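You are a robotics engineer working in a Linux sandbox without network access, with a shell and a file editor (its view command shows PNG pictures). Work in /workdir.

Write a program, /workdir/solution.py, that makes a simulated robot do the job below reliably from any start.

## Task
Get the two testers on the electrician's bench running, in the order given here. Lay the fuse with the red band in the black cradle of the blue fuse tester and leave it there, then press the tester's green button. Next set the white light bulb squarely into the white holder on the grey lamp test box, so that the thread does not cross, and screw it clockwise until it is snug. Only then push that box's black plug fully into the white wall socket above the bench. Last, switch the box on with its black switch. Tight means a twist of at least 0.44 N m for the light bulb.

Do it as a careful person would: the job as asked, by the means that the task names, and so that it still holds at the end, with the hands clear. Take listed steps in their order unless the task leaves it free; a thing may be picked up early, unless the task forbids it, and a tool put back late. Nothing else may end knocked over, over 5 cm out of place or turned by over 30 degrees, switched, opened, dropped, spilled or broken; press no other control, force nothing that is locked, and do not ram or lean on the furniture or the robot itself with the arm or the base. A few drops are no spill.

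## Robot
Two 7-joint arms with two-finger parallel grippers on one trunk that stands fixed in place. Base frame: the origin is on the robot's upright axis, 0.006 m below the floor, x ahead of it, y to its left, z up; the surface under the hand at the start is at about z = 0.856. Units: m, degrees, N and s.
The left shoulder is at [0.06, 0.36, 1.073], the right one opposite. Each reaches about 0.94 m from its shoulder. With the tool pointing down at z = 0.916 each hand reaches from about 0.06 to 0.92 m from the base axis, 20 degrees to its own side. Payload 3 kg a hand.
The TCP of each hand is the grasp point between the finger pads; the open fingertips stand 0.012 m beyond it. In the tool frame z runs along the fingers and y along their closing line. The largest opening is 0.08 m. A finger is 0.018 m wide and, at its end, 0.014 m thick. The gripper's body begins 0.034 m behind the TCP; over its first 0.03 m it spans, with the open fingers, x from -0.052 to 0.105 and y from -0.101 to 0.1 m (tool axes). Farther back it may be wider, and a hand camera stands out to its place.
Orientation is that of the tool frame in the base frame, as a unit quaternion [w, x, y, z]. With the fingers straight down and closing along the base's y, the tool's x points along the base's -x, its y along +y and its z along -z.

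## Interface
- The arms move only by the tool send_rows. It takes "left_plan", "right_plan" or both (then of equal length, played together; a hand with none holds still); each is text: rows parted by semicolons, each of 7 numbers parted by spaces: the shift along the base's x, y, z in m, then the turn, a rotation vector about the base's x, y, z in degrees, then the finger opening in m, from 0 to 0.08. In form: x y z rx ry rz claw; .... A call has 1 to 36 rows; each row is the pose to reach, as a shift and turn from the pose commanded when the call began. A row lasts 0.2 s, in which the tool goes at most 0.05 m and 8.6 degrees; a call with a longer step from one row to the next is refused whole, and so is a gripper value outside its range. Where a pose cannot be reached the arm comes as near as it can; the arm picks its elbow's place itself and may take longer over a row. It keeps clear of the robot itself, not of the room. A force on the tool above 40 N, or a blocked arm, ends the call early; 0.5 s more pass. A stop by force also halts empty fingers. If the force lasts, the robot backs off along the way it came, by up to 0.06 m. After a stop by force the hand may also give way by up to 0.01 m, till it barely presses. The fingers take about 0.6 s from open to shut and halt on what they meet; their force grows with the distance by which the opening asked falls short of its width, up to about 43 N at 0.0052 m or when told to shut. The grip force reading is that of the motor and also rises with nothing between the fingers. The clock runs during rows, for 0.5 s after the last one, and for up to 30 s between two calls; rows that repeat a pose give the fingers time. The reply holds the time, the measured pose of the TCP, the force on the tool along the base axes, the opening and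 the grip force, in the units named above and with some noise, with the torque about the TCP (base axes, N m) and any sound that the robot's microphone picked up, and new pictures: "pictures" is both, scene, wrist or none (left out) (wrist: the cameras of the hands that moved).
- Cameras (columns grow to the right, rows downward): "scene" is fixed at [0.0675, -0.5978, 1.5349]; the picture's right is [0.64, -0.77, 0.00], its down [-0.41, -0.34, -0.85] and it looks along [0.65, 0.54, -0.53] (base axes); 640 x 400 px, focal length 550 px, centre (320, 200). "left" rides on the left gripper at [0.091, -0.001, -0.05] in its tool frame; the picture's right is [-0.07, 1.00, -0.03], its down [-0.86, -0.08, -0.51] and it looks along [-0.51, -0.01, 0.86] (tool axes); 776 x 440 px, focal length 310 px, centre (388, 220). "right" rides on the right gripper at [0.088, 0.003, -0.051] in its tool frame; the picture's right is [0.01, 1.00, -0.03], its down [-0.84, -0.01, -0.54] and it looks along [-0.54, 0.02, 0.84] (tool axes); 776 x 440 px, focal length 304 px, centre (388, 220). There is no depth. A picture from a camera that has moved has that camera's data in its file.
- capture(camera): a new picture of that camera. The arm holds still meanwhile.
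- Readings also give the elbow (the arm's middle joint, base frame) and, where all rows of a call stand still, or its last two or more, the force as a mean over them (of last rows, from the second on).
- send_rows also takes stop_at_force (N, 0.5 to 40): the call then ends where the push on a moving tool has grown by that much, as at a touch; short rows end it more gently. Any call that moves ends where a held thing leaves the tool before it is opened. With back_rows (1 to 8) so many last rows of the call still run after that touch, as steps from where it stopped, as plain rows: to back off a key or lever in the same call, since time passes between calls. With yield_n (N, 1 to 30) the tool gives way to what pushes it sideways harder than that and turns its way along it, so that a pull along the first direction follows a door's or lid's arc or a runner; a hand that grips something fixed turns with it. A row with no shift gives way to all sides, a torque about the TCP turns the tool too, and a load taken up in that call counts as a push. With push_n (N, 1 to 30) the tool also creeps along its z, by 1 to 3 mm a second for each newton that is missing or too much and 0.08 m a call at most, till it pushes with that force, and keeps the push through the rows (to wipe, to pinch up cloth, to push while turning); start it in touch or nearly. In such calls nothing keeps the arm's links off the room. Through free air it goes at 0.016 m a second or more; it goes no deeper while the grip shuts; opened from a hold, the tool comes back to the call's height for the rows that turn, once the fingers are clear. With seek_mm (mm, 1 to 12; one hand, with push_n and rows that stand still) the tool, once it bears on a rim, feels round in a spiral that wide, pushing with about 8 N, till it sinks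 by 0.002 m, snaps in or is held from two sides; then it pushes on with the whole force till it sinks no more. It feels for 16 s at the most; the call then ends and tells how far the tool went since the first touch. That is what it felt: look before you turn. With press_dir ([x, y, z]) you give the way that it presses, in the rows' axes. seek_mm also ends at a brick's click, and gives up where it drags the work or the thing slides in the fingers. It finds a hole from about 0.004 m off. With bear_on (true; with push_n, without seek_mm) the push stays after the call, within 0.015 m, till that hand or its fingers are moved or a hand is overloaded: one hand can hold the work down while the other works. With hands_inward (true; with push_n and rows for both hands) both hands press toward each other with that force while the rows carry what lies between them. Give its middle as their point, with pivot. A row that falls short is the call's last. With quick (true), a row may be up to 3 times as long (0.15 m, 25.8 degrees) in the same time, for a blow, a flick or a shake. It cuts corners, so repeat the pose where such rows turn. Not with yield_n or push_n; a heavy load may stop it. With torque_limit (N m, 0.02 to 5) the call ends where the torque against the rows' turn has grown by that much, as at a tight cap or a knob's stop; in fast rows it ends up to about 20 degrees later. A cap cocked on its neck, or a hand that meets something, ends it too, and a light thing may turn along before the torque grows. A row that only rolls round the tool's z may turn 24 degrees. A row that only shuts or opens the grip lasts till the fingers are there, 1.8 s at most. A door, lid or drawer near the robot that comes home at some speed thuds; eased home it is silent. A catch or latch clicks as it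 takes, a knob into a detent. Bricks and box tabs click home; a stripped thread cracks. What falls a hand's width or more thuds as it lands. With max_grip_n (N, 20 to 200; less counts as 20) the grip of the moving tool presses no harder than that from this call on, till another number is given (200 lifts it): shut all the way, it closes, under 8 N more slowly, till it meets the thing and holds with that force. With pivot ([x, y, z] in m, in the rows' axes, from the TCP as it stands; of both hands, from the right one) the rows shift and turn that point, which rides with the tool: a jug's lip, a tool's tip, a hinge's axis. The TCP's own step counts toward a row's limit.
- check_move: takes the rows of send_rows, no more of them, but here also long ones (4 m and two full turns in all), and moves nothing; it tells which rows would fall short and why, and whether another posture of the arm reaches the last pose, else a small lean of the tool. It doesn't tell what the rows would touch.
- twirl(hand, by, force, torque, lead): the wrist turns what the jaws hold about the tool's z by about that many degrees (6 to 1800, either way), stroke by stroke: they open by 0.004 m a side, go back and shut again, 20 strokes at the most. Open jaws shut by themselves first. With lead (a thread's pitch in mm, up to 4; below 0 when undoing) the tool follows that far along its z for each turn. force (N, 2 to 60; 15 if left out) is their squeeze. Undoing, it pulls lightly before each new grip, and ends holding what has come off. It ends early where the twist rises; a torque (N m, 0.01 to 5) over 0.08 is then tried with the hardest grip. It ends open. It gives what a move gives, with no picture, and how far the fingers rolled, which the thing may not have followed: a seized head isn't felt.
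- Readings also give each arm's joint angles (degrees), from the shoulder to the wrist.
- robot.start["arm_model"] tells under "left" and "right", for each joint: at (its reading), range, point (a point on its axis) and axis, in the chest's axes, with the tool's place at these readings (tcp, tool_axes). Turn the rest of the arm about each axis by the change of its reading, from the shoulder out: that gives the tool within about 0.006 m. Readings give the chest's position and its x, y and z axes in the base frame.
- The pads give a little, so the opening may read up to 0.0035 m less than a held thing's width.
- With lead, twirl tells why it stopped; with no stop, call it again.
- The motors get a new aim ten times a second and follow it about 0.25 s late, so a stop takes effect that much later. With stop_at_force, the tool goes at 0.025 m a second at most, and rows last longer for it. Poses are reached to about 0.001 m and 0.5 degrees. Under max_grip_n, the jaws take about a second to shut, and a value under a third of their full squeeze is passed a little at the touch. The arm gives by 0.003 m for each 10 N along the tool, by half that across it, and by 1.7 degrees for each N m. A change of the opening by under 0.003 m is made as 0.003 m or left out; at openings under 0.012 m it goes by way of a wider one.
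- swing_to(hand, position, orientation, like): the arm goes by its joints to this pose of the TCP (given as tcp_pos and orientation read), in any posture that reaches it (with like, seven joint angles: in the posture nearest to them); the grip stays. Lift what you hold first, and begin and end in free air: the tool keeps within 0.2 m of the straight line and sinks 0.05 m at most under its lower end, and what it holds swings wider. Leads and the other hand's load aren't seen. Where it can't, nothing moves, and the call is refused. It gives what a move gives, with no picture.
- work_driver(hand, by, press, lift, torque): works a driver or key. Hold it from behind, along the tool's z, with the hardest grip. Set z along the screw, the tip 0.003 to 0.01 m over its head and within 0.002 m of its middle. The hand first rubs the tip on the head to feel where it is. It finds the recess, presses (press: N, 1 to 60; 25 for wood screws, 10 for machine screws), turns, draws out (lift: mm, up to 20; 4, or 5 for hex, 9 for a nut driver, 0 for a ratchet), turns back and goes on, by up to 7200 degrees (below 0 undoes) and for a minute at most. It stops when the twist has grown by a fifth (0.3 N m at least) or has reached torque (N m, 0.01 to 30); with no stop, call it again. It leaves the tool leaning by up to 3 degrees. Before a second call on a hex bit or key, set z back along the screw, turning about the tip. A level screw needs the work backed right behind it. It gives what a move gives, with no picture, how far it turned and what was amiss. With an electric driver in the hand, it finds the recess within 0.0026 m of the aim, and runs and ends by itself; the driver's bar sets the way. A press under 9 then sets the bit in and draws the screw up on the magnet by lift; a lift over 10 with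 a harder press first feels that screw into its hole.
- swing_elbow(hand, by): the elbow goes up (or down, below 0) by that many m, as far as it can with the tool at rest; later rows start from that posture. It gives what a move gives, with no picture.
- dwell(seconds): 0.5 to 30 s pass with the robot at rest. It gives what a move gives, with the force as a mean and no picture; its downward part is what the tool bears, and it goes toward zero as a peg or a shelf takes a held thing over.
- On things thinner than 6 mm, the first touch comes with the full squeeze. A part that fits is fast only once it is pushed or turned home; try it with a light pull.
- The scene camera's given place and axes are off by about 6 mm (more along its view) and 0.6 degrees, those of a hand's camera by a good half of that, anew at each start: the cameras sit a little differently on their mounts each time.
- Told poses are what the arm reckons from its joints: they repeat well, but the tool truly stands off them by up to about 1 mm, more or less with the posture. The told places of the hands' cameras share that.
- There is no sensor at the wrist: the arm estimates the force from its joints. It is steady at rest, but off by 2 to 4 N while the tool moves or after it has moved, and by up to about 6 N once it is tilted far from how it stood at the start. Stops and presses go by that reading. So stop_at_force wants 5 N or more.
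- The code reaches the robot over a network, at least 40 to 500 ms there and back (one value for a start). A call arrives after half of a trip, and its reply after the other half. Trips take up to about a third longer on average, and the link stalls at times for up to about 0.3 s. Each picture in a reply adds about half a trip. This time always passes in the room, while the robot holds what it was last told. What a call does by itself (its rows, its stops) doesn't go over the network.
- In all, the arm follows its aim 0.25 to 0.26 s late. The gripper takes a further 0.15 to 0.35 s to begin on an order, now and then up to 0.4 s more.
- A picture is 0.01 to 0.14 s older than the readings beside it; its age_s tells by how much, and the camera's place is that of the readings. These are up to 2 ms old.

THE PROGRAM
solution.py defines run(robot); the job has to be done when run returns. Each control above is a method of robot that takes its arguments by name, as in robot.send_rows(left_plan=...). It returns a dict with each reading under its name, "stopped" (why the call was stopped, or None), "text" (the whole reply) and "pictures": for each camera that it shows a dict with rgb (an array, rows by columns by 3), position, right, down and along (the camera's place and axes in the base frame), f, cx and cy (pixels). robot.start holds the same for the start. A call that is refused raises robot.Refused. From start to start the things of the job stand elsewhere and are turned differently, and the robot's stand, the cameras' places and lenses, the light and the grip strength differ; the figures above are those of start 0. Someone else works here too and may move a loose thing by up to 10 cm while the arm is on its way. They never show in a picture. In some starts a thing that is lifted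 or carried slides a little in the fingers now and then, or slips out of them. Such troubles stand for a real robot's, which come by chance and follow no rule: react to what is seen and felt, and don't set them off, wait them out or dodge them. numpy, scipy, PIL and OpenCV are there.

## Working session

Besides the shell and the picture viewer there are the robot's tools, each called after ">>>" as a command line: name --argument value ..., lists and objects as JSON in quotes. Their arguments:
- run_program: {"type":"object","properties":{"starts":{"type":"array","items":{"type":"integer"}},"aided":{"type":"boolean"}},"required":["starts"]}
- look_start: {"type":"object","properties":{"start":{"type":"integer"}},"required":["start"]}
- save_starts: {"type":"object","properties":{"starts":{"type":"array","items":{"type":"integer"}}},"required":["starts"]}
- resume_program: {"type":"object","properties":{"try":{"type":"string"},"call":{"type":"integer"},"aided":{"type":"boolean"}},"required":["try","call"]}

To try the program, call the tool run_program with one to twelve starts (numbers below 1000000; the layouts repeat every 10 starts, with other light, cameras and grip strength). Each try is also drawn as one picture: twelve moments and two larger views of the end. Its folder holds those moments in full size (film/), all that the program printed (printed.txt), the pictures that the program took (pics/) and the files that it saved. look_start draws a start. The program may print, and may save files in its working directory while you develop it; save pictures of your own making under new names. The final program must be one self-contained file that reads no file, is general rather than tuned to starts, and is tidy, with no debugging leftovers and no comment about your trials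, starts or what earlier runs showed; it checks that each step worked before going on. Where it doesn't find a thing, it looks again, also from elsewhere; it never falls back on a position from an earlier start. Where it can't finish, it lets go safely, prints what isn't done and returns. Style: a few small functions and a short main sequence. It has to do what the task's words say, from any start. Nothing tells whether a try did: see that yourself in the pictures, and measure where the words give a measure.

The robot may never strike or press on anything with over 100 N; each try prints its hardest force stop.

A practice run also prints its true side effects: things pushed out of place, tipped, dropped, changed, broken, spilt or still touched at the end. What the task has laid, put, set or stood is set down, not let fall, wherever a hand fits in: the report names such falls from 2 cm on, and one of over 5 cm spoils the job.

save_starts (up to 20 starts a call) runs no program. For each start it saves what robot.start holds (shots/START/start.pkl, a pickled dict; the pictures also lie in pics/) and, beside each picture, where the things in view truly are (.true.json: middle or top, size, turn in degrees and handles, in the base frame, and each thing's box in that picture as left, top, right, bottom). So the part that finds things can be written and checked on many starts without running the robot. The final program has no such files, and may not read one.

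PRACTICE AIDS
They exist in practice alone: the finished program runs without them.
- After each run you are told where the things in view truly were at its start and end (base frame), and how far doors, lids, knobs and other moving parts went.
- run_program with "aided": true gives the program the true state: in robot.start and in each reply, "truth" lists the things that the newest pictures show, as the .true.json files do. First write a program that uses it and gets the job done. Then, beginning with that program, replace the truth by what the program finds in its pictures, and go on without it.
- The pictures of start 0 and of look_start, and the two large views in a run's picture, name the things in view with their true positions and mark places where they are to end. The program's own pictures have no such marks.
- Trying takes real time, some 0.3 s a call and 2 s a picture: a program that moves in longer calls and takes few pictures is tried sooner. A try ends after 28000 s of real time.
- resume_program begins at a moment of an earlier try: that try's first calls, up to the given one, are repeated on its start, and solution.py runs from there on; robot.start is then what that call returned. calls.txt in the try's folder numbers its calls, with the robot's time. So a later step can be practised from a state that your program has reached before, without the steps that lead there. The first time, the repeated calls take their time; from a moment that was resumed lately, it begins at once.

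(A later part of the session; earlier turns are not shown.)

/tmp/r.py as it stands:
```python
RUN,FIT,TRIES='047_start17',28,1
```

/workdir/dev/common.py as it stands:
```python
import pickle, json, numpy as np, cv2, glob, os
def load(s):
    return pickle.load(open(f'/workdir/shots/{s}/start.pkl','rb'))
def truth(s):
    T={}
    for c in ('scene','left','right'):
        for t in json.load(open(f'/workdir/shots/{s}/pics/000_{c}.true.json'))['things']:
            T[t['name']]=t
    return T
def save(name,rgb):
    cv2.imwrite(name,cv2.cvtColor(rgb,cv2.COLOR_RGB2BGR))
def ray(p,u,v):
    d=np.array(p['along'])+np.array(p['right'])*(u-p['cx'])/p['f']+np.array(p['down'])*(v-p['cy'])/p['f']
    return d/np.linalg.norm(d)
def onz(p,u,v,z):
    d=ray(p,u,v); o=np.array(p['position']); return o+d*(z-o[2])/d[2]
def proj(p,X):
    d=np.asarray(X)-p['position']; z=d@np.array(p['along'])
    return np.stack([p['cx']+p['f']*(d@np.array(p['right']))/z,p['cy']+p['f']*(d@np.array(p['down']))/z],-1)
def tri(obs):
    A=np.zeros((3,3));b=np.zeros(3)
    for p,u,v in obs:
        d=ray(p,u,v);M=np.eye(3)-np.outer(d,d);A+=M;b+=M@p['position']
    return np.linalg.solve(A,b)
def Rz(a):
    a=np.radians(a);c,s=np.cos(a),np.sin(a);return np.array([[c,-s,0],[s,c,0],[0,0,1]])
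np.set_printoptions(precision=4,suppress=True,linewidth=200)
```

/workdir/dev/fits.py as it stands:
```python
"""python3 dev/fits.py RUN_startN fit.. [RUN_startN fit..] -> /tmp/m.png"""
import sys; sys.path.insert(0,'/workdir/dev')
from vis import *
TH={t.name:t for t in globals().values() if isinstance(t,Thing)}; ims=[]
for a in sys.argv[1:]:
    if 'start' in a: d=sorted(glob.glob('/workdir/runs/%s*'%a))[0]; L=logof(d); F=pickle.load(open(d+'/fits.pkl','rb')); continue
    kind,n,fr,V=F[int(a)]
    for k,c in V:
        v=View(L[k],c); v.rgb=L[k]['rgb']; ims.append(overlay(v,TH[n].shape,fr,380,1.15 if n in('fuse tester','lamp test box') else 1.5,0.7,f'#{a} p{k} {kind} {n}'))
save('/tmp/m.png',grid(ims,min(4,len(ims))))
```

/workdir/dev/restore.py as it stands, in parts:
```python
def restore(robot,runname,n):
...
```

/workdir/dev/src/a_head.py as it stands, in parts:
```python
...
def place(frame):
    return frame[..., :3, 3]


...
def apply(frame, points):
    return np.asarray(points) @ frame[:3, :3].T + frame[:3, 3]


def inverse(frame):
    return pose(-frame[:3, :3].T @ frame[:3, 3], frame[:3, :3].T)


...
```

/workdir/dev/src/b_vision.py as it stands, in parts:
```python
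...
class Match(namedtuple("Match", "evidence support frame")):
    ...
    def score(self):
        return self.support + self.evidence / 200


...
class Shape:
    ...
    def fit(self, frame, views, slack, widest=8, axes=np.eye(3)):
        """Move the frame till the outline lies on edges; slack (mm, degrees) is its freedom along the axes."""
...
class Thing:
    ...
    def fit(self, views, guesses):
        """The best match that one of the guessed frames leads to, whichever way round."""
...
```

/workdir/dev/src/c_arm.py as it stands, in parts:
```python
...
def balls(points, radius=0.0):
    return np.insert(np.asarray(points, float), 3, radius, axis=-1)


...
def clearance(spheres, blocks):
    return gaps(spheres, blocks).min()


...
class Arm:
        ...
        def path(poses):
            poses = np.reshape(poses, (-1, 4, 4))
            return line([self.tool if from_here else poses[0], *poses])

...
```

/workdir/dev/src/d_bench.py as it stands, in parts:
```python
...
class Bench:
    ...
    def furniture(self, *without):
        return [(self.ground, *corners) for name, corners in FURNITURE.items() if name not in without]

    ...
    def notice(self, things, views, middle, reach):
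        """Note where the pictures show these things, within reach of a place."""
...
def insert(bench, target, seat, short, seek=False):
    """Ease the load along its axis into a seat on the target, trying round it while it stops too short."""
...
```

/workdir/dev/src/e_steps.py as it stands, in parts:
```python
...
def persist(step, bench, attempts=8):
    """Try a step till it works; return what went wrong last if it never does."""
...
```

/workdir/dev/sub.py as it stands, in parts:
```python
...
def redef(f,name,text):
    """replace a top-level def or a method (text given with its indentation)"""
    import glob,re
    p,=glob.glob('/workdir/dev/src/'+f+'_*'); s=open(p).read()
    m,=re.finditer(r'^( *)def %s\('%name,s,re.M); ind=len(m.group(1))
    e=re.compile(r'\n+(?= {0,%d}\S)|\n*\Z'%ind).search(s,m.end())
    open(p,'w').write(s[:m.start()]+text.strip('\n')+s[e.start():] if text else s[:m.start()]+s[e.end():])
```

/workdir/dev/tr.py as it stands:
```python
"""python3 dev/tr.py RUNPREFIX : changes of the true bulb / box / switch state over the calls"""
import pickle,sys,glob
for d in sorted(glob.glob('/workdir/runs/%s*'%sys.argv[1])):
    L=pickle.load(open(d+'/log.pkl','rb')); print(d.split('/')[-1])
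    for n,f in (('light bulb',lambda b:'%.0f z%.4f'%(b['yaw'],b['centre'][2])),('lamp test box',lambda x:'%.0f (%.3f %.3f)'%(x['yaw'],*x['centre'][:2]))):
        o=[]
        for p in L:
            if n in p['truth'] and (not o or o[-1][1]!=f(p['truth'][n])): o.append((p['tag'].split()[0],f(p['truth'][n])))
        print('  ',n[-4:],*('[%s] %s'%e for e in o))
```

```bash
cd /workdir && cat dev/lg; A='## fit_the_bulb' W=170 dev/lg 061_start109 '.' | head -70; python3 dev/tr.py 061_start109
```

```text
#!/bin/bash
# usage: [A=from-pattern] dev/lg RUNPREFIX [grep pattern]
for d in /workdir/runs/$1*; do echo "=== ${d##*/}"; sed -n "/${A:-.}/,\$p" $d/log.txt | grep -E "${2:-^[^.]}" | sed 's/ q \[[^]]*\]//; s/send_rows //; s/  */ /g; s/lamp test //; s/stopped in row.*//; s/stop_at_//; s/, .press_dir.: [^]]*]//; s/head //g; s/ lean /\//g; s/ xz /\//g; s/\[ /[/g; s/ \]/]/g' | cut -c1-${W:-150}; done
=== 061_start109
## fit_the_bulb call 79 cpu 30
.80 swing_to l t 138.1 [0.491, 0.3748, 1.1426] F [1.1, -0.4, -1.2] M [0.16, 0.03, 0.08] w 0.0 dq 0.5 
.81 swing_to l t 139.8 [0.3397, 0.4203, 1.2501] F [2.0, -1.4, -1.0] M [0.19, 0.13, -0.06] w 0.0 dq 0.3 
.82 l t 141.8 [0.3399, 0.42, 1.2504] F [1.3, -1.3, -0.4] M [0.13, 0.05, -0.01] w 0.0796 
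.83 swing_to r t 144.7 [0.5687, -0.3204, 1.234] F [-1.1, 0.0, 1.5] M [0.13, -0.01, -0.17] w 0.08 dq 1.3 
.84 swing_to r t 146.6 [0.7081, -0.067, 1.0676] F [-0.4, 0.1, 3.4] M [0.18, 0.35, -0.03] w 0.08 dq 0.4 
.85 picture 26
.86 swing_to r t 149.4 [0.7063, -0.0813, 1.0631] F [0.1, -0.2, 2.6] M [0.04, 0.1, 0.03] w 0.08 dq 0.9 
.87 swing_to r t 151.2 [0.714, -0.1125, 1.0673] F [-0.4, 2.4, 2.3] M [-0.14, 0.26, -0.09] w 0.08 dq 1.2 
.88 picture 27
#20 [88] fit box sup 0.80 ev 225 err [-0.4 0.1 0.1] yaw -80 tilt 0.0 (true -80 0)
.89 swing_to r t 154.1 [0.697, -0.059, 1.0511] F [0.1, 1.2, 2.5] M [-0.04, 0.21, -0.08] w 0.08 dq 1.5 
.90 swing_to r t 155.7 [0.6813, 0.0311, 1.0542] F [-0.2, 0.1, 2.3] M [-0.05, 0.06, 0.0] w 0.08 dq 0.9 
.91 swing_to r t 157.3 [0.6545, 0.0993, 1.0618] F [-1.1, 0.5, 4.2] M [0.1, 0.08, 0.01] w 0.08 dq 2.4 
.92 picture 28
.93 swing_to r t 159.3 [0.6484, 0.0939, 1.0536] F [-0.6, 1.7, 0.9] M [-0.09, 0.02, -0.11] w 0.08 dq 0.9 
.94 swing_to r t 160.9 [0.6474, 0.0757, 1.0517] F [-0.7, 1.3, 1.9] M [-0.2, 0.03, -0.1] w 0.08 dq 1.7 
.95 swing_to r t 162.6 [0.6511, 0.0392, 1.0507] F [-1.1, 0.5, 1.6] M [-0.02, 0.11, -0.15] w 0.08 dq 2.3 
.96 picture 29
#21 [96] fit bulb sup 0.69 ev 111 err [0.5 0.3 0.8] yaw 96 tilt 0.3 (true 3 0)
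# chose cost 1.9 30/40/-0.6 -> -60/40/-0.6 gap 16 23 open 0.080
.97 swing_to r t 167.2 [0.6628, 0.0352, 1.0213] F [-1.2, 1.4, 3.5] M [-0.16, -0.02, -0.16] w 0.08 dq 0.4 
.98 swing_to r t 168.9 [0.6332, 0.0636, 0.9893] F [-0.1, 0.9, 3.5] M [-0.13, 0.24, -0.08] w 0.08 dq 0.3 
.99 picture 30
#22 [99] confirm bulb sup 0.52 ev 33 err [0.7 0.7 0.6] yaw 0 tilt 0.1 (true 3 0)
.100 r t 177.0 [0.6722, 0.087, 0.9359] F [-0.6, -0.8, 4.0] M [-0.05, 0.42, 0.01] w 0.08 {'force': 9} 
.101 r t 177.8 [0.6721, 0.087, 0.9361] F [-0.5, -0.8, 4.1] M [-0.06, 0.43, 0.02] w 0.08 {'force': 9} 
.102 r t 179.6 [0.6721, 0.087, 0.9361] F [-0.4, -0.7, 4.0] M [-0.06, 0.44, 0.02] w 0.0572 
.103 r t 180.8 [0.6723, 0.0867, 0.9478] F [-2.0, -0.2, 2.1] M [0.02, 0.07, 0.02] w 0.0572 
.104 picture 31
#23 [104] held bulb sup 0.49 ev 20 err [1. 1.2 -0.5] yaw 0 tilt 0.6 (true 2 1)
# slide [0. 0.2 1.] [0.2 -0.6 -0.2] w 0.0572
# chose cost 0.9 10/39/-0.6 -> -60/39/-0.6 gap 23 open 0.067
.105 swing_to r t 183.6 [0.7382, -0.0131, 1.0337] F [-0.1, 1.2, 7.6] M [-0.04, 0.01, -0.26] w 0.0442 dq 0.8 
!106 swing_to r t 184.7 [0.7523, -0.0529, 1.044] F [-0.4, -1.4, 3.3] M [0.05, 0.31, 0.0] w 0.0 dq 3.1 stopped (right hand): the held thing left the tool; the commanded po
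#! FAILED the right arm was stopped on its way
## fit_the_bulb call 106 cpu 35
.107 swing_to r t 186.2 [0.7009, -0.0677, 1.0676] F [-0.8, 1.7, 2.8] M [-0.02, 0.12, -0.16] w 0.0 dq 0.2 
.108 r t 188.2 [0.7011, -0.0679, 1.0675] F [-1.0, 1.6, 3.1] M [0.0, 0.12, -0.15] w 0.08 
.109 picture 32
.110 swing_to r t 190.5 [0.7028, -0.0915, 1.0602] F [-2.1, 0.7, 2.1] M [-0.1, 0.08, -0.18] w 0.08 dq 0.9 
.111 swing_to r t 192.4 [0.7139, -0.1224, 1.0641] F [-0.1, 1.1, 1.0] M [-0.08, 0.16, -0.05] w 0.08 dq 0.5 
.112 swing_to r t 193.6 [0.7169, -0.1257, 1.0684] F [-1.4, 1.6, 0.8] M [-0.17, -0.02, -0.11] w 0.08 dq 2.2 
.113 picture 33
#24 [113] fit box sup 0.84 ev 244 err [-0.2 -0. 0.4] yaw -80 tilt 0.0 (true -80 0)
.114 swing_to r t 196.2 [0.7051, -0.1113, 1.0473] F [0.4, 0.6, 2.5] M [0.1, 0.19, -0.05] w 0.08 dq 0.8 
.115 swing_to r t 197.3 [0.6842, -0.0589, 1.0336] F [-1.2, 0.2, 1.5] M [0.02, 0.04, 0.0] w 0.08 dq 1.8 
.116 swing_to r t 199.1 [0.6669, 0.0252, 1.0465] F [0.0, 0.9, 2.4] M [-0.13, 0.1, -0.03] w 0.08 dq 0.3 
.117 swing_to r t 200.8 [0.6449, 0.0938, 1.0654] F [-0.3, 0.5, 2.4] M [0.01, 0.12, -0.26] w 0.08 dq 0.4 
.118 picture 34
.119 swing_to r t 202.9 [0.6368, 0.0892, 1.057] F [0.5, 0.7, 1.6] M [-0.04, 0.15, -0.05] w 0.08 dq 0.6 
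.120 swing_to r t 204.5 [0.6372, 0.0708, 1.0547] F [-0.5, 1.6, 2.1] M [-0.12, 0.11, -0.08] w 0.08 dq 2.0 
.121 swing_to r t 206.2 [0.6418, 0.0339, 1.0535] F [-1.4, 1.1, 1.4] M [-0.03, 0.06, 0.01] w 0.08 dq 0.4 
.122 picture 35
#25 [122] fit bulb sup 0.80 ev 163 err [-0.1 -1.4 1.8] yaw 48 tilt 86.9 (true -127 87)
.123 swing_to r t 208.8 [0.6942, 0.1163, 1.0198] F [-0.4, -0.6, 2.6] M [-0.04, 0.14, -0.06] w 0.08 dq 0.7 
.124 swing_to r t 210.1 [0.7121, 0.1534, 1.0037] F [-0.7, -0.7, 3.2] M [-0.04, 0.07, 0.14] w 0.08 dq 0.3 
.125 picture 36
.126 swing_to r t 212.3 [0.7035, 0.1839, 1.0033] F [-1.0, -0.1, 3.1] M [0.25, 0.26, -0.12] w 0.08 dq 0.8 
.127 picture 37
#26 [127] fit bulb sup 0.73 ev 141 err [-0.3 -0.4 0.6] yaw -132 tilt 87.4 (true -127 87)
.128 swing_to r t 214.9 [0.6484, -0.0509, 1.1851] F [0.1, 0.6, 2.6] M [-0.05, 0.1, -0.09] w 0.08 dq 0.4 
.129 picture 38
.130 swing_to r t 217.0 [0.658, -0.1027, 1.1675] F [-3.4, 2.2, 2.1] M [-0.36, -0.15, -0.11] w 0.08 dq 0.4 
.131 swing_to r t 218.8 [0.6673, -0.1594, 1.1568] F [-0.8, 1.8, 2.9] M [-0.22, 0.16, -0.2] w 0.08 dq 0.6 
.132 swing_to r t 220.5 [0.6727, -0.225, 1.1491] F [0.1, 3.2, 3.2] M [-0.45, 0.18, -0.05] w 0.08 dq 3.0 
.133 picture 39
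#27 [133] fit bulb sup 0.84 ev 170 err [-0.3 -5.9 5.5] yaw 151 tilt 85.3 (true -127 87)
.134 swing_to r t 223.9 [0.6681, -0.1226, 1.1165] F [-0.7, -0.1, 0.3] M [0.21, 0.0, -0.05] w 0.08 dq 1.6 
061_start109
   bulb [18] 3 z0.9090 [104] 2 z0.9210 [109] -127 z0.8830
    box [0] -80 (0.767 -0.123)
```

View /workdir/runs/061_start109/film.png

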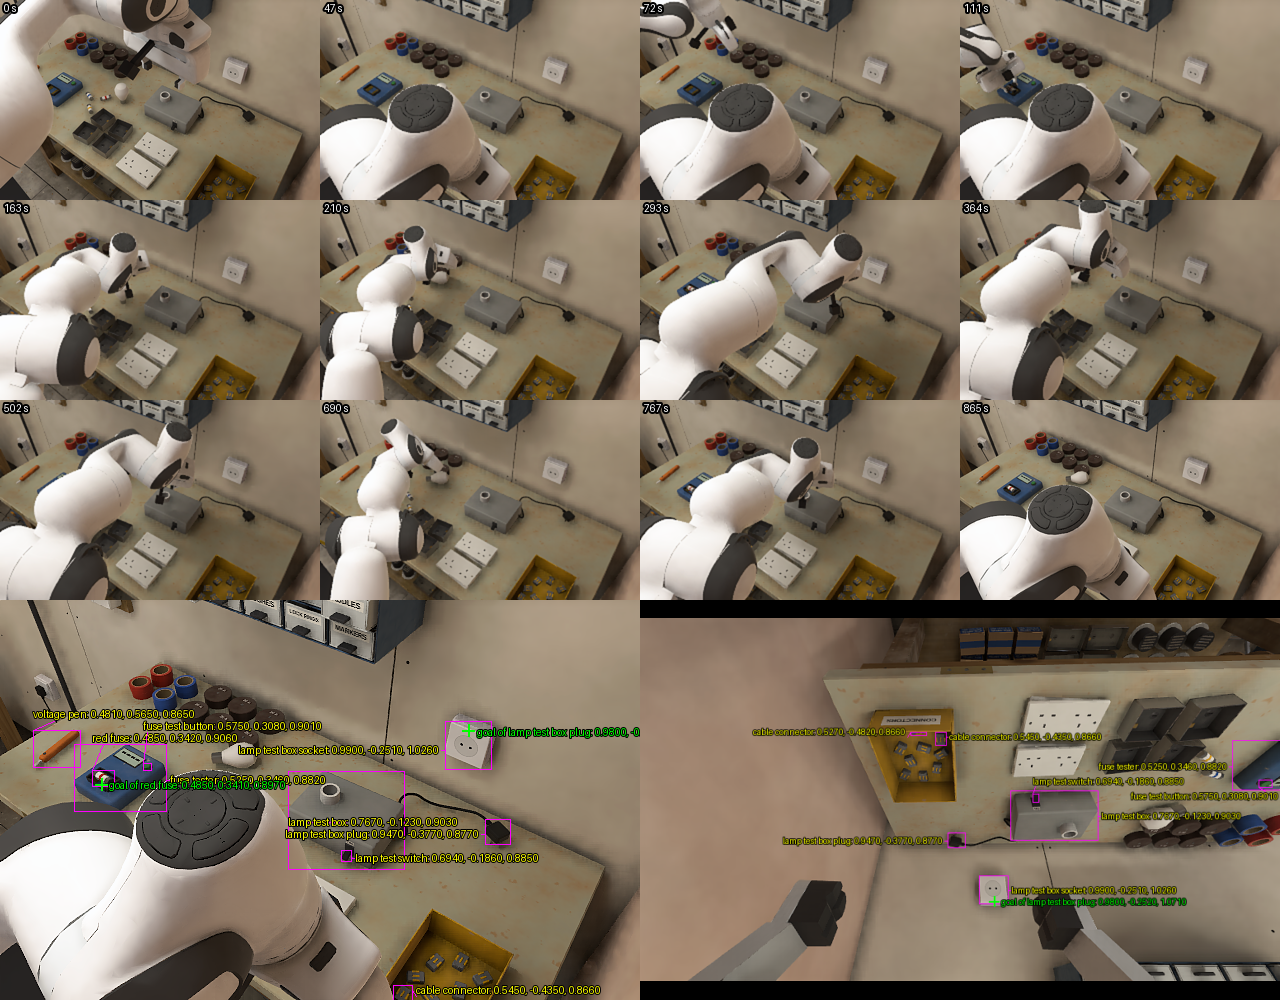

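```bash
cd /workdir && A='## fit_the_bulb' W=170 dev/lg 061_start109 '^[!]|FAILED|chose|slide|route|fit bulb|held' | head -60; cat dev/dbg.py dev/dbg2.py; ls runs/061_start109 | head -20
```

```text
=== 061_start109
#21 [96] fit bulb sup 0.69 ev 111 err [0.5 0.3 0.8] yaw 96 tilt 0.3 (true 3 0)
# chose cost 1.9 30/40/-0.6 -> -60/40/-0.6 gap 16 23 open 0.080
#23 [104] held bulb sup 0.49 ev 20 err [1. 1.2 -0.5] yaw 0 tilt 0.6 (true 2 1)
# slide [0. 0.2 1.] [0.2 -0.6 -0.2] w 0.0572
# chose cost 0.9 10/39/-0.6 -> -60/39/-0.6 gap 23 open 0.067
!106 swing_to r t 184.7 [0.7523, -0.0529, 1.044] F [-0.4, -1.4, 3.3] M [0.05, 0.31, 0.0] w 0.0 dq 3.1 stopped (right hand): the held thing left the tool; the commanded po
#! FAILED the right arm was stopped on its way
#25 [122] fit bulb sup 0.80 ev 163 err [-0.1 -1.4 1.8] yaw 48 tilt 86.9 (true -127 87)
#26 [127] fit bulb sup 0.73 ev 141 err [-0.3 -0.4 0.6] yaw -132 tilt 87.4 (true -127 87)
#27 [133] fit bulb sup 0.84 ev 170 err [-0.3 -5.9 5.5] yaw 151 tilt 85.3 (true -127 87)
#28 [143] fit bulb sup 0.68 ev 122 err [-0.4 -0.4 1.] yaw 48 tilt 87.4 (true -127 87)
#! FAILED the bulb is nowhere to be seen
#30 [157] fit bulb sup 0.41 ev 14 err [-235. -398. 15.8] yaw -114 tilt 76.5 (true -127 87)
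#31 [165] fit bulb sup 0.84 ev 177 err [0. -1.2 2.8] yaw 111 tilt 87.2 (true -127 87)
#32 [173] fit bulb sup 0.69 ev 128 err [-0.1 -0.4 0.7] yaw 107 tilt 87.5 (true -127 87)
#33 [180] fit bulb sup 0.87 ev 180 err [0.2 -4.3 4.9] yaw 47 tilt 85.6 (true -127 87)
#34 [191] fit bulb sup 0.73 ev 141 err [0.1 -0.5 0.8] yaw 48 tilt 87.3 (true -127 87)
#35 [201] fit bulb sup 0.41 ev 14 err [-234.7 -398.4 15.8] yaw -14 tilt 76.3 (true -127 87)
#36 [209] fit bulb sup 0.83 ev 174 err [-0.1 -1.2 2.8] yaw 48 tilt 87.2 (true -127 87)
#37 [217] fit bulb sup 0.70 ev 129 err [0.1 -0.6 1.3] yaw 48 tilt 87.5 (true -127 87)
#! FAILED the bulb is nowhere to be seen
#39 [233] fit bulb sup 0.89 ev 187 err [1.1 -3.3 4.5] yaw 152 tilt 86.2 (true -127 87)
#40 [243] fit bulb sup 0.72 ev 138 err [-0.2 -0.6 1.] yaw -21 tilt 87.5 (true -127 87)
#41 [250] fit bulb sup 0.37 ev 7 err [-233. -396.5 14.9] yaw -26 tilt 81.8 (true -127 87)
#42 [258] fit bulb sup 0.82 ev 170 err [-0.2 -2.2 3.4] yaw 48 tilt 87.4 (true -127 87)
#43 [265] fit bulb sup 0.72 ev 135 err [0.2 -0.4 1.4] yaw 48 tilt 87.2 (true -127 87)
#44 [273] fit bulb sup 0.84 ev 170 err [-0.3 -5.2 5.1] yaw 154 tilt 85.4 (true -127 87)
#45 [283] fit bulb sup 0.73 ev 140 err [0.1 0.2 0.5] yaw -133 tilt 87.1 (true -127 87)
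#! FAILED the bulb is nowhere to be seen
#47 [295] fit bulb sup 0.41 ev 14 err [-235.1 -398.7 16.1] yaw -114 tilt 76.7 (true -127 87)
#48 [303] fit bulb sup 0.82 ev 171 err [-0.1 -1.8 3.5] yaw 48 tilt 87.2 (true -127 87)
#49 [310] fit bulb sup 0.70 ev 129 err [-0. -0.2 0.6] yaw -178 tilt 87.3 (true -127 87)
#50 [318] fit bulb sup 0.87 ev 180 err [0.3 -4.1 4.2] yaw 47 tilt 85.6 (true -127 87)
#51 [327] fit bulb sup 0.73 ev 139 err [0.1 -0.4 0.9] yaw 48 tilt 87.3 (true -127 87)
#52 [335] fit bulb sup 0.41 ev 14 err [-234.9 -398. 15.8] yaw -113 tilt 76.3 (true -127 87)
#53 [343] fit bulb sup 0.82 ev 170 err [-0.5 -1. 2.8] yaw 48 tilt 87.1 (true -127 87)
#54 [350] fit bulb sup 0.71 ev 132 err [0.6 -0.9 0.3] yaw 48 tilt 87.4 (true -127 87)
#! FAILED the bulb is nowhere to be seen
#56 [366] fit bulb sup 0.85 ev 174 err [0.1 -4.5 4.5] yaw 47 tilt 85.5 (true -127 87)
#57 [377] fit bulb sup 0.74 ev 141 err [0.3 -0.4 0.6] yaw -180 tilt 87.2 (true -127 87)
#58 [384] fit bulb sup 0.41 ev 15 err [-234.6 -398.4 15.9] yaw -14 tilt 76.5 (true -127 87)
#59 [392] fit bulb sup 0.83 ev 175 err [0.5 -1. 2.8] yaw 48 tilt 87.3 (true -127 87)
#60 [400] fit bulb sup 0.69 ev 126 err [-0.1 -0.7 0.7] yaw 48 tilt 87.5 (true -127 87)
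#61 [408] fit bulb sup 0.85 ev 173 err [-0.2 -5.3 5.2] yaw 153 tilt 85.4 (true -127 87)
# route 1187 rigour 0.69 3
#62 [418] fit bulb sup 0.74 ev 144 err [0.1 0.1 1.1] yaw 48 tilt 87.0 (true -127 87)
#! FAILED the bulb is nowhere to be seen
#64 [433] fit bulb sup 0.38 ev 9 err [-115.3 -470.5 54.] yaw -172 tilt 12.6 (true -127 87)
#65 [441] fit bulb sup 0.83 ev 172 err [0.1 -1.2 2.3] yaw 48 tilt 86.9 (true -127 87)
#66 [450] fit bulb sup 0.69 ev 125 err [0. -0.3 0.6] yaw 47 tilt 87.3 (true -127 87)
#67 [458] fit bulb sup 0.80 ev 159 err [-0.6 -6.4 5.5] yaw 46 tilt 84.8 (true -127 87)
#68 [468] fit bulb sup 0.72 ev 136 err [0.1 -0.3 0.7] yaw -71 tilt 87.2 (true -127 87)
#69 [476] fit bulb sup 0.41 ev 14 err [-234.8 -398.4 16.1] yaw 67 tilt 76.2 (true -127 87)
#70 [484] fit bulb sup 0.83 ev 174 err [-0.2 -1.3 3.1] yaw 48 tilt 87.2 (true -127 87)
#71 [491] fit bulb sup 0.68 ev 120 err [0.2 -0.2 0.9] yaw -179 tilt 87.1 (true -127 87)
#! FAILED the bulb is nowhere to be seen
#73 [507] fit bulb sup 0.85 ev 173 err [-0.3 -4.7 5.1] yaw 47 tilt 85.6 (true -127 87)
#74 [517] fit bulb sup 0.72 ev 137 err [-0.1 -0.2 0.9] yaw -132 tilt 87.2 (true -127 87)
# route 1267 rigour 0.69 5

# ---- debug hooks (development only)
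import pickle, builtins, time
np.set_printoptions(precision=4,suppress=True,linewidth=200)
LOG=[]; TRUTH={}
def log(*a):
    with open('log.txt','a') as f: builtins.print(*a,file=f)
class Spy:
    def __init__(s,robot):
        s.r=robot; s.start=robot.start; s.Refused=robot.Refused; s.n=0; s.last=robot.start; s.tag=''
        s.truth(robot.start)
        if 'arm_model' not in s.start: s.start['arm_model']=pickle.load(open('/workdir/shots/0/start.pkl','rb'))['arm_model']
        for c,p in robot.start.get('pictures',{}).items(): s.keep(c,p)
    def truth(s,r):
        for t in r.get('truth') or []: TRUTH[t['name']]=t
    def keep(s,c,p):
        e=dict(p); e.update(side=c,tag=f'{s.n} {s.tag}',truth=dict(TRUTH),reply={k:v for k,v in s.last.items() if k not in('pictures','truth','text')}); LOG.append(e)
    def __getattr__(s,name):
        def call(**kw):
            s.n+=1
            try: r=getattr(s.r,name)(**kw)
            except s.Refused as e: log(s.n,name,'REFUSED',e,kw if name!='send_rows' else ''); raise
            s.truth(r)
            if 't' in r: s.last=r
            for c,p in r.get('pictures',{}).items(): s.keep(c,p); log(f'.{s.n} picture {len(LOG)-1}')
            if 't' in r:
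                side=kw.get('hand') or ('left' if 'left_plan' in kw else 'right')
                q=np.array(r[side+'_joint angles'])
                lim={k:v for k,v in kw.items() if k not in('left_plan','right_plan','hand','position','orientation','like')}
                log(('!' if r['stopped'] or r.get('heard') else '.')+str(s.n),name,side[0],'t',r['t'],r[side+'_tcp_pos'],'F',r[side+'_contact_force'],'M',r[side+'_moment'],'w',r[side+'_gripper_width'],'q',q.round().astype(int).tolist(),
                    'dq %.1f'%np.abs(q-kw['like']).max() if 'like' in kw else '',lim or '',r.get('heard',''),(r['stopped'] or '')[:130])
            return r
        return call
_run=run
def run(robot):
    global SPY
    SPY=Spy(robot); t=time.process_time()
    try: _run(SPY)
    finally:
        pickle.dump(LOG,open('log.pkl','wb')); log('cpu',round(time.process_time()-t),'pictures',len(LOG))

# ---- more debug hooks: errors against the truth
def _true(name):
    T=TRUTH
    try:
        if name.endswith(' fuse'): t=T[name]; return np.array(t['centre']),t
        if name=='fuse tester': t=T['fuse cradle']; return apply(pose(t['top'])@turn(z=t['yaw']+90),(.085,-.046,.008)),t
        if name=='bulb': t=T['light bulb']; return np.array(t['centre']),t
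        if name=='lamp test box': t=T['lamp test box']; return apply(pose(t['centre'])@turn(z=t['yaw']),(-.04,0,.0475)),t
        if name=='plug': t=T['lamp test box plug']; return np.array(t['centre']),t
        if name=='wall socket': t=T['lamp test box socket']; return apply(pose(t['centre'])@turn(z=t['yaw']+90),(-.011,0,0)),t
    except KeyError: pass
    return None,None
def _err(thing,F):
    p,t=_true(thing.name); c=apply(F,{'bulb':(0,0,-.0265),'plug':(0,0,-.0095)}.get(thing.name,(0,0,0)))
    s='yaw %.0f tilt %.1f'%(heading(F[:,0]),angle(F[:3,2],(0,0,1)))
    return f'{c.round(3)} {s}' if p is None else f'err {((c-p)*1000).round(1)} {s} (true {t["yaw"]:.0f} {t.get("tilt")})'
FITS=[]; _last=[None]
def _wrap(owner,name,after=None,before=None):
    f=owner[name] if isinstance(owner,dict) else getattr(owner,name)
    def g(*a,**k):
        if before: before(*a,**k)
        r=f(*a,**k)
        if after: after(r,*a,**k)
        return r
    g.__name__=f.__name__; g.__doc__=f.__doc__
    if isinstance(owner,dict): owner[name]=g
    else: setattr(owner,name,g)
_G=globals()
def _m(): m=_last[0]; return 'sup %.2f ev %.0f'%(m.support,m.evidence)
def _note(kind,thing,F,n=1):
    FITS.append((kind,thing.name,F,[(len(LOG)-n+i,_cams[len(LOG)-n+i]) for i in range(n)])); log(f'#{len(FITS)-1} [{SPY.n}]',kind,thing.name,_m(),_err(thing,F))
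_cams={}
def _tool(T): return 'head %.0f lean %.0f xz %.1f'%(heading(T[:,2]) if T[2,2]>-.999 else heading(-T[:,0]),angle(T[:3,2],(0,0,-1)),T[2,0])
_wrap(Arm,'picture',lambda v,a:_cams.__setitem__(len(LOG)-1,v.camera))
_wrap(Shape,'fit',lambda r,*a,**k:_last.__setitem__(0,r))
_wrap(_G,'best_of',lambda r,*a:_last.__setitem__(0,r))
_wrap(Arm,'calibrate',lambda r,a:log('# calib',a.side,_m(),(place(a.mount_error)*1000).round(1)))
_wrap(Thing,'fit',lambda r,t,v,g:_note('fit',t,r.frame,len(v)))
_confirm=Bench.confirm
def _c(b,t,v,*a):
    try: return _confirm(b,t,v,*a)
    finally: _note('confirm',t,_last[0].frame)
Bench.confirm=_c
_grip=[None]
def _held(r,arm):
    t,grip=arm.load[0],_grip[0]; _last[0]=r[0]
    _note('held',t,_last[0].frame); mv,sp=difference(inverse(grip),inverse(arm.tool)@_last[0].frame); log('#    slide',(mv*1000).round(1),sp.round(1),'w',arm.width)
_wrap(_G,'check_load',_held,lambda arm:_grip.__setitem__(0,arm.load[1]))
_wrap(_G,'twist',lambda r,*a:log('# twisted %.0f'%r))
def _glow(r,v,m):
    l=v.sample(v.project(m+lathe([(0.014,-0.005),(0.014,0.012)]))[None])[0]@LIGHT; l=l[np.isfinite(l)]; log('# glows',r,len(l),'%.2f %.3f'%(l.mean(),l.std()/l.mean()))
_wrap(View,'glows',_glow)
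def _chosen(r,arm,options,blocks,*a,**k):
    o=r[0]
    if len(o.poses)>1 and 'patience' not in k: log('# chose','cost %.1f'%o.cost,_tool(o.poses[1]),'->',_tool([*o.poses,*o.later][-1]),'gap',*('%.0f'%(1000*hand_clearance(line([P[0],*P]),o.opening,blocks)) for P in(o.poses,o.later) if len(P)),'open %.3f'%o.opening)
_wrap(Arm,'choose',_chosen)
for _n in ('find_the_bench','lay_the_fuse','press_the_button','fit_the_bulb','make_room_at_the_box','set_down','plug_in','switch_on'):
    if _n in _G: _wrap(_G,_n,before=lambda *a,_n=_n,**k:(log('##',_n,'call',SPY.n,'cpu %.0f'%time.process_time()),setattr(SPY,'tag',_n)))
STEPS=[_G[s.__name__] for s in STEPS]
_route=Arm.route
def _r(arm,goal,lack):
    n=[0,1]
    def l(s,rigour): n[:]=n[0]+1,rigour; return lack(s,rigour)
    S=_route(arm,goal,l)
    if n[1]<.7: log('# route',n[0],'rigour %.2f'%n[1],len(S))
    return S
Arm.route=_r
_quiet=[0]
_wrap(Bench,'allows',lambda r,*a:(_quiet.__setitem__(0,0),log('. allows',r)),lambda *a:_quiet.__setitem__(0,1))
_wrap(Failed,'__init__',before=lambda s,*a:_quiet[0] or log('#! FAILED',*a))
_run2=run
def run(robot):
    try: _run2(robot)
    finally: pickle.dump(FITS,open('fits.pkl','wb'))
calls.txt
film
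film.png
fits.pkl
log.pkl
log.txt
pics
printed.txt
solution.py
```

```bash
cd /workdir && python3 dev/fits.py 061_start109 26 27
```

```text
(no output)
```

View /tmp/m.png

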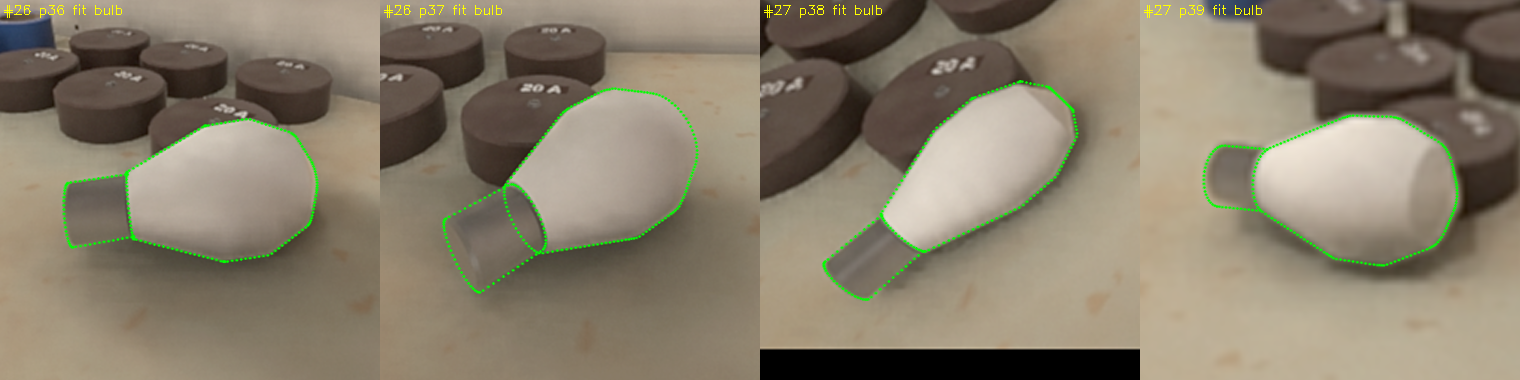

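```bash
cd /workdir && cat dev/restore.py dev/x_go.py; ls dev; grep -h 'fit plug' runs/06*/log.txt | awk '{print $6,$8,$10,$11,$12}' | sed 's/[][]//g' | awk '{e=sqrt($3*$3+$4*$4); if (e>20) print $1+$2/200, e}' | sort -n | tail; echo; for n in 'red fuse' 'bulb'; do grep -h "fit $n" runs/0[56]*/log.txt | sed 's/.*sup//; s/[][]/ /g' | awk '{e=sqrt($5*$5+$6*$6); if (e>20) print $1+$3/200, e}' | sort -n | tail -4; done
```

```text
def restore(robot,runname,n):
    F=pickle.load(open(f'/workdir/runs/{runname}/fits.pkl','rb')); TH={t.name:t for t in globals().values() if isinstance(t,Thing)}; b=Bench(robot)
    L=pickle.load(open(f'/workdir/runs/{runname}/log.pkl','rb'))
    for kind,name,fr,V in F[:n+1]:
        if kind=='fit': b.frames[TH[name]]=fr
        if kind=='fit' and name=='wall socket': b.ground=raised(fr,-.17)
    k,cam=V[-1]; p=L[k]; r=p['reply']; w,x,y,z=r['right_orientation']; T=pose(r['right_tcp_pos'],Rotation.from_quat([x,y,z,w]).as_matrix())
    told=pose(p['position'],np.transpose([p[a] for a in('right','down','along')])); b.arm.mount_error=inverse(T)@cam@inverse(told)@T
    b.arm.aim=b.arm.tool
    if kind=='held': b.arm.load=TH[name],inverse(fr)@b.arm.tool; b.arm.opening=0
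    return b

def run(robot):
    b=restore(robot,RUN,FIT); b.frames[BULB]=b.frames[BOX]@HOLDER
    for s in (plug_in,switch_on):
        if persist(s,b,TRIES): break
ba.py
base.py
cases.py
common.py
crop.py
dbg.py
dbg2.py
downs.py
e1.py
e2.py
e3.py
e4.py
e5.py
e6.py
e7.py
e8.py
e9.py
e_steps_shove.py
errs.py
fits.py
heldset.py
jit.py
jit2.py
kin.py
layouts.pkl
lg
mk
mont.py
nofuse.py
pics.py
plan.py
pp
replay.py
restore.py
routes.pkl
routes.py
spans.py
src
src_017
src_020
src_022
src_023
src_025
src_027
src_033
src_034
src_038
src_038b
src_041
src_044
src_054
src_056
src_060
sub.py
t_cal.py
t_cord.py
t_find.py
t_fit.py
t_held.py
th
tr.py
tune1.py
v_held.py
vis.py
way.py
ways.py
why.py
x0.py
x1.py
x_end.py
x_far.py
x_go.py
x_seek.py
x_slide.py

0.47 86.3125
0.485 85.5571
0.53 254.459
0.545 254.376
0.48 462.443
0.48 462.854
0.485 461.926
0.485 462.342
```

```bash
cd /workdir && python3 - <<'E'
import sys; sys.path.insert(0,'dev')
from sub import *
redef('d','notice','''    def notice(self, things, views, middle, reach):
        """Note where the pictures show these things, within reach of a place; amid clutter only if beyond doubt."""
        def in_the_open(frame):
            return clearance(balls([place(frame)]), self.furniture("bench")) > 0.004

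        middle = apply(inverse(self.ground), middle)[:2]
        low, high = np.clip([middle - reach, middle + reach], (-0.55, -0.3), (-0.02, 0.92))
        for thing in things:
            known = [self.frames.pop(thing)] if thing in self.frames else []
            guesses = [*known, *filter(in_the_open, thing.guesses(views, self.ground, low, high))]
            match = guesses and thing.fit(views, guesses)
            if match and match.score() > (thing.lookalike if in_the_open(match.frame) else 1.1):
                self.frames[thing] = match.frame
''')
E
grep -n -A16 'def notice' dev/src/d_bench.py
cat > dev/x_bulb.py <<'E'

def run(robot):
    b=restore(robot,RUN,FIT); b.arm.load=None
    for s in (fit_the_bulb,):
        if persist(s,b,TRIES): break
E
echo "RUN,FIT,TRIES='061_start109',23,3" > /tmp/r.py; dev/mk dev/restore.py /tmp/r.py dev/x_bulb.py
```

```text
115:    def notice(self, things, views, middle, reach):
116-        """Note where the pictures show these things, within reach of a place; amid clutter only if beyond doubt."""
117-        def in_the_open(frame):
118-            return clearance(balls([place(frame)]), self.furniture("bench")) > 0.004
119-
120-        middle = apply(inverse(self.ground), middle)[:2]
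121-        low, high = np.clip([middle - reach, middle + reach], (-0.55, -0.3), (-0.02, 0.92))
122-        for thing in things:
123-            known = [self.frames.pop(thing)] if thing in self.frames else []
124-            guesses = [*known, *filter(in_the_open, thing.guesses(views, self.ground, low, high))]
125-            match = guesses and thing.fit(views, guesses)
126-            if match and match.score() > (thing.lookalike if in_the_open(match.frame) else 1.1):
127-                self.frames[thing] = match.frame
128-
129-    def survey(self, *things):
130-        """Look over the arm's side of the bench till these things are found."""
131-        for _ in LOOKOUTS[self.arm.side]:
```

>>> resume_program --try "061_start109" --call 106 --aided true

```text
start 109: the program ran to its end; ended at 249 s after 47 calls; force stops 0; side effects: test bulb tipped; picture: runs/062_start109/film.png
truly, at the start (base frame, m): red fuse middle [0.633, 0.158, 0.864], turned -26.0 degrees; fuse cradle top [0.485, 0.341, 0.897], turned -83.0 degrees; fuse test button middle [0.575, 0.308, 0.901], slid to -0.0 (shut 0.0, open 0.004); lamp test box middle [0.767, -0.123, 0.903], turned -80.0 degrees; lamp test box plug middle [0.947, -0.377, 0.877], turned 161.0 degrees; lamp test box socket middle [0.99, -0.251, 1.026], turned -84.0 degrees; lamp test switch middle [0.694, -0.186, 0.885], turned to -0.0 degrees (shut 0.0, open 50.0); tails drawer middle [0.834, 0.335, 1.313], slid to 0.0254 (shut 0.0, open 0.128); buttons drawer middle [0.834, 0.335, 1.248], slid to 0.0253 (shut 0.0, open 0.128); buttons packet middle [0.837, 0.336, 1.246], turned -84.0 degrees; labels packet middle [0.806, 0.433, 1.246], turned -88.0 degrees; couplers drawer middle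 [0.87, 0.239, 1.248], slid to -0.0 (shut 0.0, open 0.128); labels drawer middle [0.823, 0.435, 1.248], slid to 0.0251 (shut 0.0, open 0.128); couplers packet middle [0.885, 0.228, 1.246], turned -85.0 degrees; bushes packet middle [0.867, 0.13, 1.246], turned -94.0 degrees; bushes drawer middle [0.881, 0.139, 1.248], slid to 0.0 (shut 0.0, open 0.128)
truly, at the end (base frame, m): red fuse middle [0.485, 0.342, 0.906], turned -83.0 degrees; fuse test button middle [0.575, 0.308, 0.901], slid to -0.0 (shut 0.0, open 0.004); lamp test box middle [0.767, -0.123, 0.903], turned -80.0 degrees; lamp test box plug middle [0.947, -0.377, 0.877], turned 161.0 degrees; lamp test box socket middle [0.99, -0.251, 1.026], turned -84.0 degrees; lamp test switch middle [0.694, -0.186, 0.885], turned to -0.0 degrees (shut 0.0, open 50.0); light bulb middle [0.745, 0.203, 0.883], turned -127.0 degrees; junction box middle [0.804, 0.239, 0.87], turned -90.0 degrees; blue fuse middle [0.59, 0.22, 0.864], turned -102.0 degrees; yellow fuse middle [0.544, 0.156, 0.864], turned -114.0 degrees; junction box middle [0.805, 0.333, 0.87], turned -86.0 degrees; single back box middle [0.535, 0.062, 0.873], turned -90.0 degrees; junction box middle [0.904, 0.249, 0.87], turned -80.0 degrees; fuse tester middle [0.525, 0.346, 0.882], turned -83.0 degrees; junction box middle [0.892, 0.341, 0.87], turned -88.0 degrees; junction box middle [0.796, 0.42, 0.87], turned -86.0 degrees
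truly, parts that move: fuse test button slides from 0 (shut) to 4 (open) mm: -0 at the start, -0 to 3.6 on the way, -0 at the end; lamp test switch turns from 0 (shut) to 50 (open) degrees: -0 at the start, -0 to -0 on the way, -0 at the end; tails drawer slides from 0 (shut) to 128 (open) mm: 25.4 at the start, 25.4 to 25.4 on the way, 25.4 at the end; buttons drawer slides from 0 (shut) to 128 (open) mm: 25.3 at the start, 25.3 to 25.3 on the way, 25.3 at the end; couplers drawer slides from 0 (shut) to 128 (open) mm: -0 at the start, -0 to -0 on the way, -0 at the end; labels drawer slides from 0 (shut) to 128 (open) mm: 25.1 at the start, 25.1 to 25.1 on the way, 25.1 at the end; bushes drawer slides from 0 (shut) to 128 (open) mm: 0 at the start, 0 to 0 on the way, 0 at the end; markers drawer slides from 0 (shut) to 128 (open) mm: -0 at the start, -0 to -0 on the way, -0 at the end
```

```bash
cd /workdir && W=170 dev/lg 062_start109 '^[!]|FAILED|chose|slide|route|fit bulb|held' | head -30; cat dev/replay.py; cat dev/pp; grep -n -B2 -A14 'lying' dev/plan.py
```

```text
=== 062_start109
#1 [16] fit bulb sup 0.79 ev 160 err [-0.5 -1.4 2.] yaw 48 tilt 87.1 (true -127 87)
#2 [21] fit bulb sup 0.72 ev 137 err [-0.1 -0.4 0.7] yaw 48 tilt 87.4 (true -127 87)
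#! FAILED the right hand finds no clear way
#4 [34] fit bulb sup 0.66 ev 115 err [0.4 -0.5 -0.2] yaw 48 tilt 86.6 (true -127 87)
#! FAILED the right hand finds no clear way
#6 [47] fit bulb sup 0.74 ev 145 err [-0.3 -0.6 0.7] yaw -36 tilt 87.4 (true -127 87)
#! FAILED the right hand finds no clear way
"""bench state of a run at a fit index, and reasons why options fail"""
import sys; sys.path.insert(0,'/workdir/dev')
import plan
from plan import *
from collections import Counter
def state(run,n):
    d=glob.glob('/workdir/runs/%s*'%run)[0]; F=pickle.load(open(d+'/fits.pkl','rb')); L=pickle.load(open(d+'/log.pkl','rb'))
    TH={t.name:t for t in vars(plan).values() if isinstance(t,Thing)}; b=Bench(Fake())
    for kind,name,fr,V in F[:n+1]:
        if kind=='fit' and 'yellow' not in name and 'blue' not in name: b.frames[TH[name]]=fr
        if kind=='fit' and name=='wall socket': b.ground=raised(fr,-.17)
    r=L[V[-1][0]]['reply']
    for a in(b.arm,b.idle): a.read(r,UPRIGHT)
    TRUE.update(b.frames); return b,F
def names(blocks):
    return [([k for k,c in FURNITURE.items() if np.allclose(c[0],lo)]+[t.name for t in TRUE for c in t.bulk if np.allclose(MM*np.array(c[0]),lo)]+['robot'])[0] for f,lo,hi in blocks]
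def reasons(arm,O,blocks,here=False,top=12):
    ex={}; N=names(blocks)
    for o in O:
        path=line([arm.tool if here else o.poses[0],*o.poses]); g=hand_clearance(o.poses,o.opening,blocks)
        if g>-.005: g=hand_clearance(path,o.opening,blocks)
        if g<-.005 and not here: continue
        key='%s>%s'%(plan._tool(o.poses[1]),plan._tool(o.poses[-1]))
        if g<.003: k='hand %s %.0f'%(N[np.argmin([hand_clearance(path,o.opening,[b]) for b in blocks])],g*1000)
        else:
            S,ok=arm.chain.solve(o.poses[0],SEED_POSTURES); S=[arm.joints] if here else S[ok]
            for n in range(2,len(o.poses)+1):
                P=arm.chain.follow(line([path[0],*o.poses[:n]]),S) if len(S) else []
                if not len(P): break
            if not len(P): k='lost%d'%(n-1) if len(S) else 'unreach'
            else:
                c=np.array([[clearance(arm.chain.limbs(p),[b]) for b in blocks] for p in P]); i=c.min(1).argmax()
                k='%s %d/%d limb %s %.0f gap %.0f'%('OK' if c[i].min()>.005 else 'no',(c.min(1)>.005).sum(),len(P),N[c[i].argmin()],c[i].min()*1000,g*1000)
        ex.setdefault(key,Counter())[k]+=1
    for k,v in sorted(ex.items(),key=lambda e:-sum(s[:2] in('OK','no') for s in e[1]))[:top]: print(' ',k,dict(v.most_common(5)))
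def fresh(name):
    G,F=case(name); b=Bench(Fake()); b.ground=G; TRUE.update({vars(plan)[k]:G@v for k,v in F.items()}); TRUE[SOCKET]=G@shift(z=.17); b.frames=dict(TRUE)
    for a in(b.arm,b.idle): a.move(rest_pose(a))
    return b
def show(b,n,f): f=inverse(b.ground)@f; print(n,place(f).round(3),'yaw %.0f tilt %.0f top->%.0f'%(heading(f[:,0]),angle(f[:3,2],(0,0,1)),heading(f[:,2])))
def perpose(arm,O,blocks,top=10):
    N=names(blocks); R=[]
    for o in O:
        segs=[line([a,a,c]) for a,c in zip(o.poses,o.poses[1:])]; g=[hand_clearance(p,o.opening,blocks) for p in segs]; R.append((min(g),o,g,segs))
    seen=Counter()
    for m,o,g,segs in sorted(R,key=lambda e:-e[0]):
        key='%s>%s'%(plan._tool(o.poses[1]),plan._tool(o.poses[-1])); seen[key]+=1
        if seen[key]>1: continue
        if len(seen)>top: break
        S,ok=arm.chain.solve(o.poses[-1],SEED_POSTURES); L=max([clearance(arm.chain.limbs([s]),blocks) for s in S[ok]],default=-1)
        S,ok=arm.chain.solve(o.poses[0],SEED_POSTURES); L0=max([clearance(arm.chain.limbs([s]),blocks) for s in S[ok]],default=-1)
        print('  c%.1f'%o.cost,key,'limbs %.0f %.0f'%(L0*1000,L*1000),[('%.0f'%(x*1000))+(N[np.argmin([hand_clearance(p,o.opening,[k]) for k in blocks])][:6] if x<.004 else '') for x,p in zip(g,segs)])
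def ends(b,grips,lo=-.02):
    e=Errand(PLUG,grips,[]); bl=b.blocks(PLUG); N=names(bl); home=b.frames[SOCKET]@PLUGGED; seen=set()
    for g in list(e.free_grips(b))[::-1]:
        k=plan._tool(home@g.hold)
        if k in seen: continue
        seen.add(k); out=[]; m=1
        for T in (g.poses[1],home@shift(z=.005)@g.hold,home@shift(z=.028)@g.hold):
            S,ok=b.arm.chain.solve(T,SEED_POSTURES); c=np.array([[clearance(b.arm.chain.limbs([s]),[x]) for x in bl] for s in S[ok]]); h=[hand_clearance([T],.05,[x]) for x in bl]; m=min(m,*h)
            out.append('%.0f %s '%(1000*min(h),N[np.argmin(h)][:6])+('/ %.0f %s'%(1000*c.min(1).max(),N[c[c.min(1).argmax()].argmin()][:6]) if ok.any() else 'unreach'))
        if m>lo: print('  ',plan._tool(g.poses[1]),k,out)
#!/bin/bash
# usage: dev/pp STEPS cases...   (offline planner on two cores)
s=$1; shift; printf '%s\n' "$@" | timeout ${T:-560} xargs -P2 -n1 python3 /workdir/dev/plan.py $s 2>&1 | grep -v "^ \|^Trace"
111-    if step=='switch': TRUE[PLUG]=TRUE[SOCKET]@PLUGGED
112-    r=np.random.default_rng(abs(int(name.lstrip('r'))))
113:    if step=='lying': h,t=BULB.rests[1+r.integers(12)]; TRUE[BULB]=raised(pose(place(TRUE[BULB])),h-.08)@t
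114-    if step.startswith('moved'):
115-        r=np.random.default_rng([int(name.lstrip('r')),int(step[5:])]); step='fuse'; b.frames=dict(TRUE); bl=b.blocks(FUSE,'bench')
116-        while True:
117-            M=pose(apply(turn(z=r.uniform(0,360)),(r.uniform(.04,.1),0,0)))@TRUE[FUSE]@turn(z=r.uniform(-40,40))
118-            if clearance(balls(apply(M,lattice((-.025,-.009,0),(.025,.009,0),.01))),bl)>.008 and (inverse(G)@M)[0,3]>-.56: break
119-        TRUE[FUSE]=M; M=inverse(G)@M; say('fuse',place(M)[:2].round(3),'%.0f'%heading(M[:,0]))
120:    b.frames=dict(TRUE); robot.w=dict(fuse=.0155,bulb=.057,lying=.057,plug=.04,switch=.013,button=0,room=.04,all=.04)[step]
121-    for a in(b.arm,b.idle): a.move(rest_pose(a))
122-    if step=='button': b.use('left')
123:    f=dict(fuse=lay_the_fuse,button=press_the_button,bulb=fit_the_bulb,lying=fit_the_bulb,plug=plug_in,switch=switch_on,all=everything)[step]
124-    def g(b):
125-        try: f(b)
126-        except Failed as e: import traceback; say('FAILED:',e,[f.name for f in traceback.extract_tb(e.__traceback__)][1:-2]); raise
127-    t=time.time()
128-    try: ok=not persist(g,b,int(os.environ.get('A',1)))
129-    except Done: ok=True
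130-    d=lambda k:'%s(%.2f,%.2f,%.0f)'%(k.lower(),*place(F[k])[:2],heading(F[k][:,0]))
131-    print('ok ' if ok else 'BAD',name,step,*(map(d,('BOX','PLUG','BULB')) if not ok or os.environ.get('V') else ()),*OUT,'calls',robot.n,'%.0fs'%(time.time()-t),flush=True); return b
132-if __name__=='__main__':
133-    for step in sys.argv[1].split(','):
134-        for n in sys.argv[2:]: test(n,step)
```

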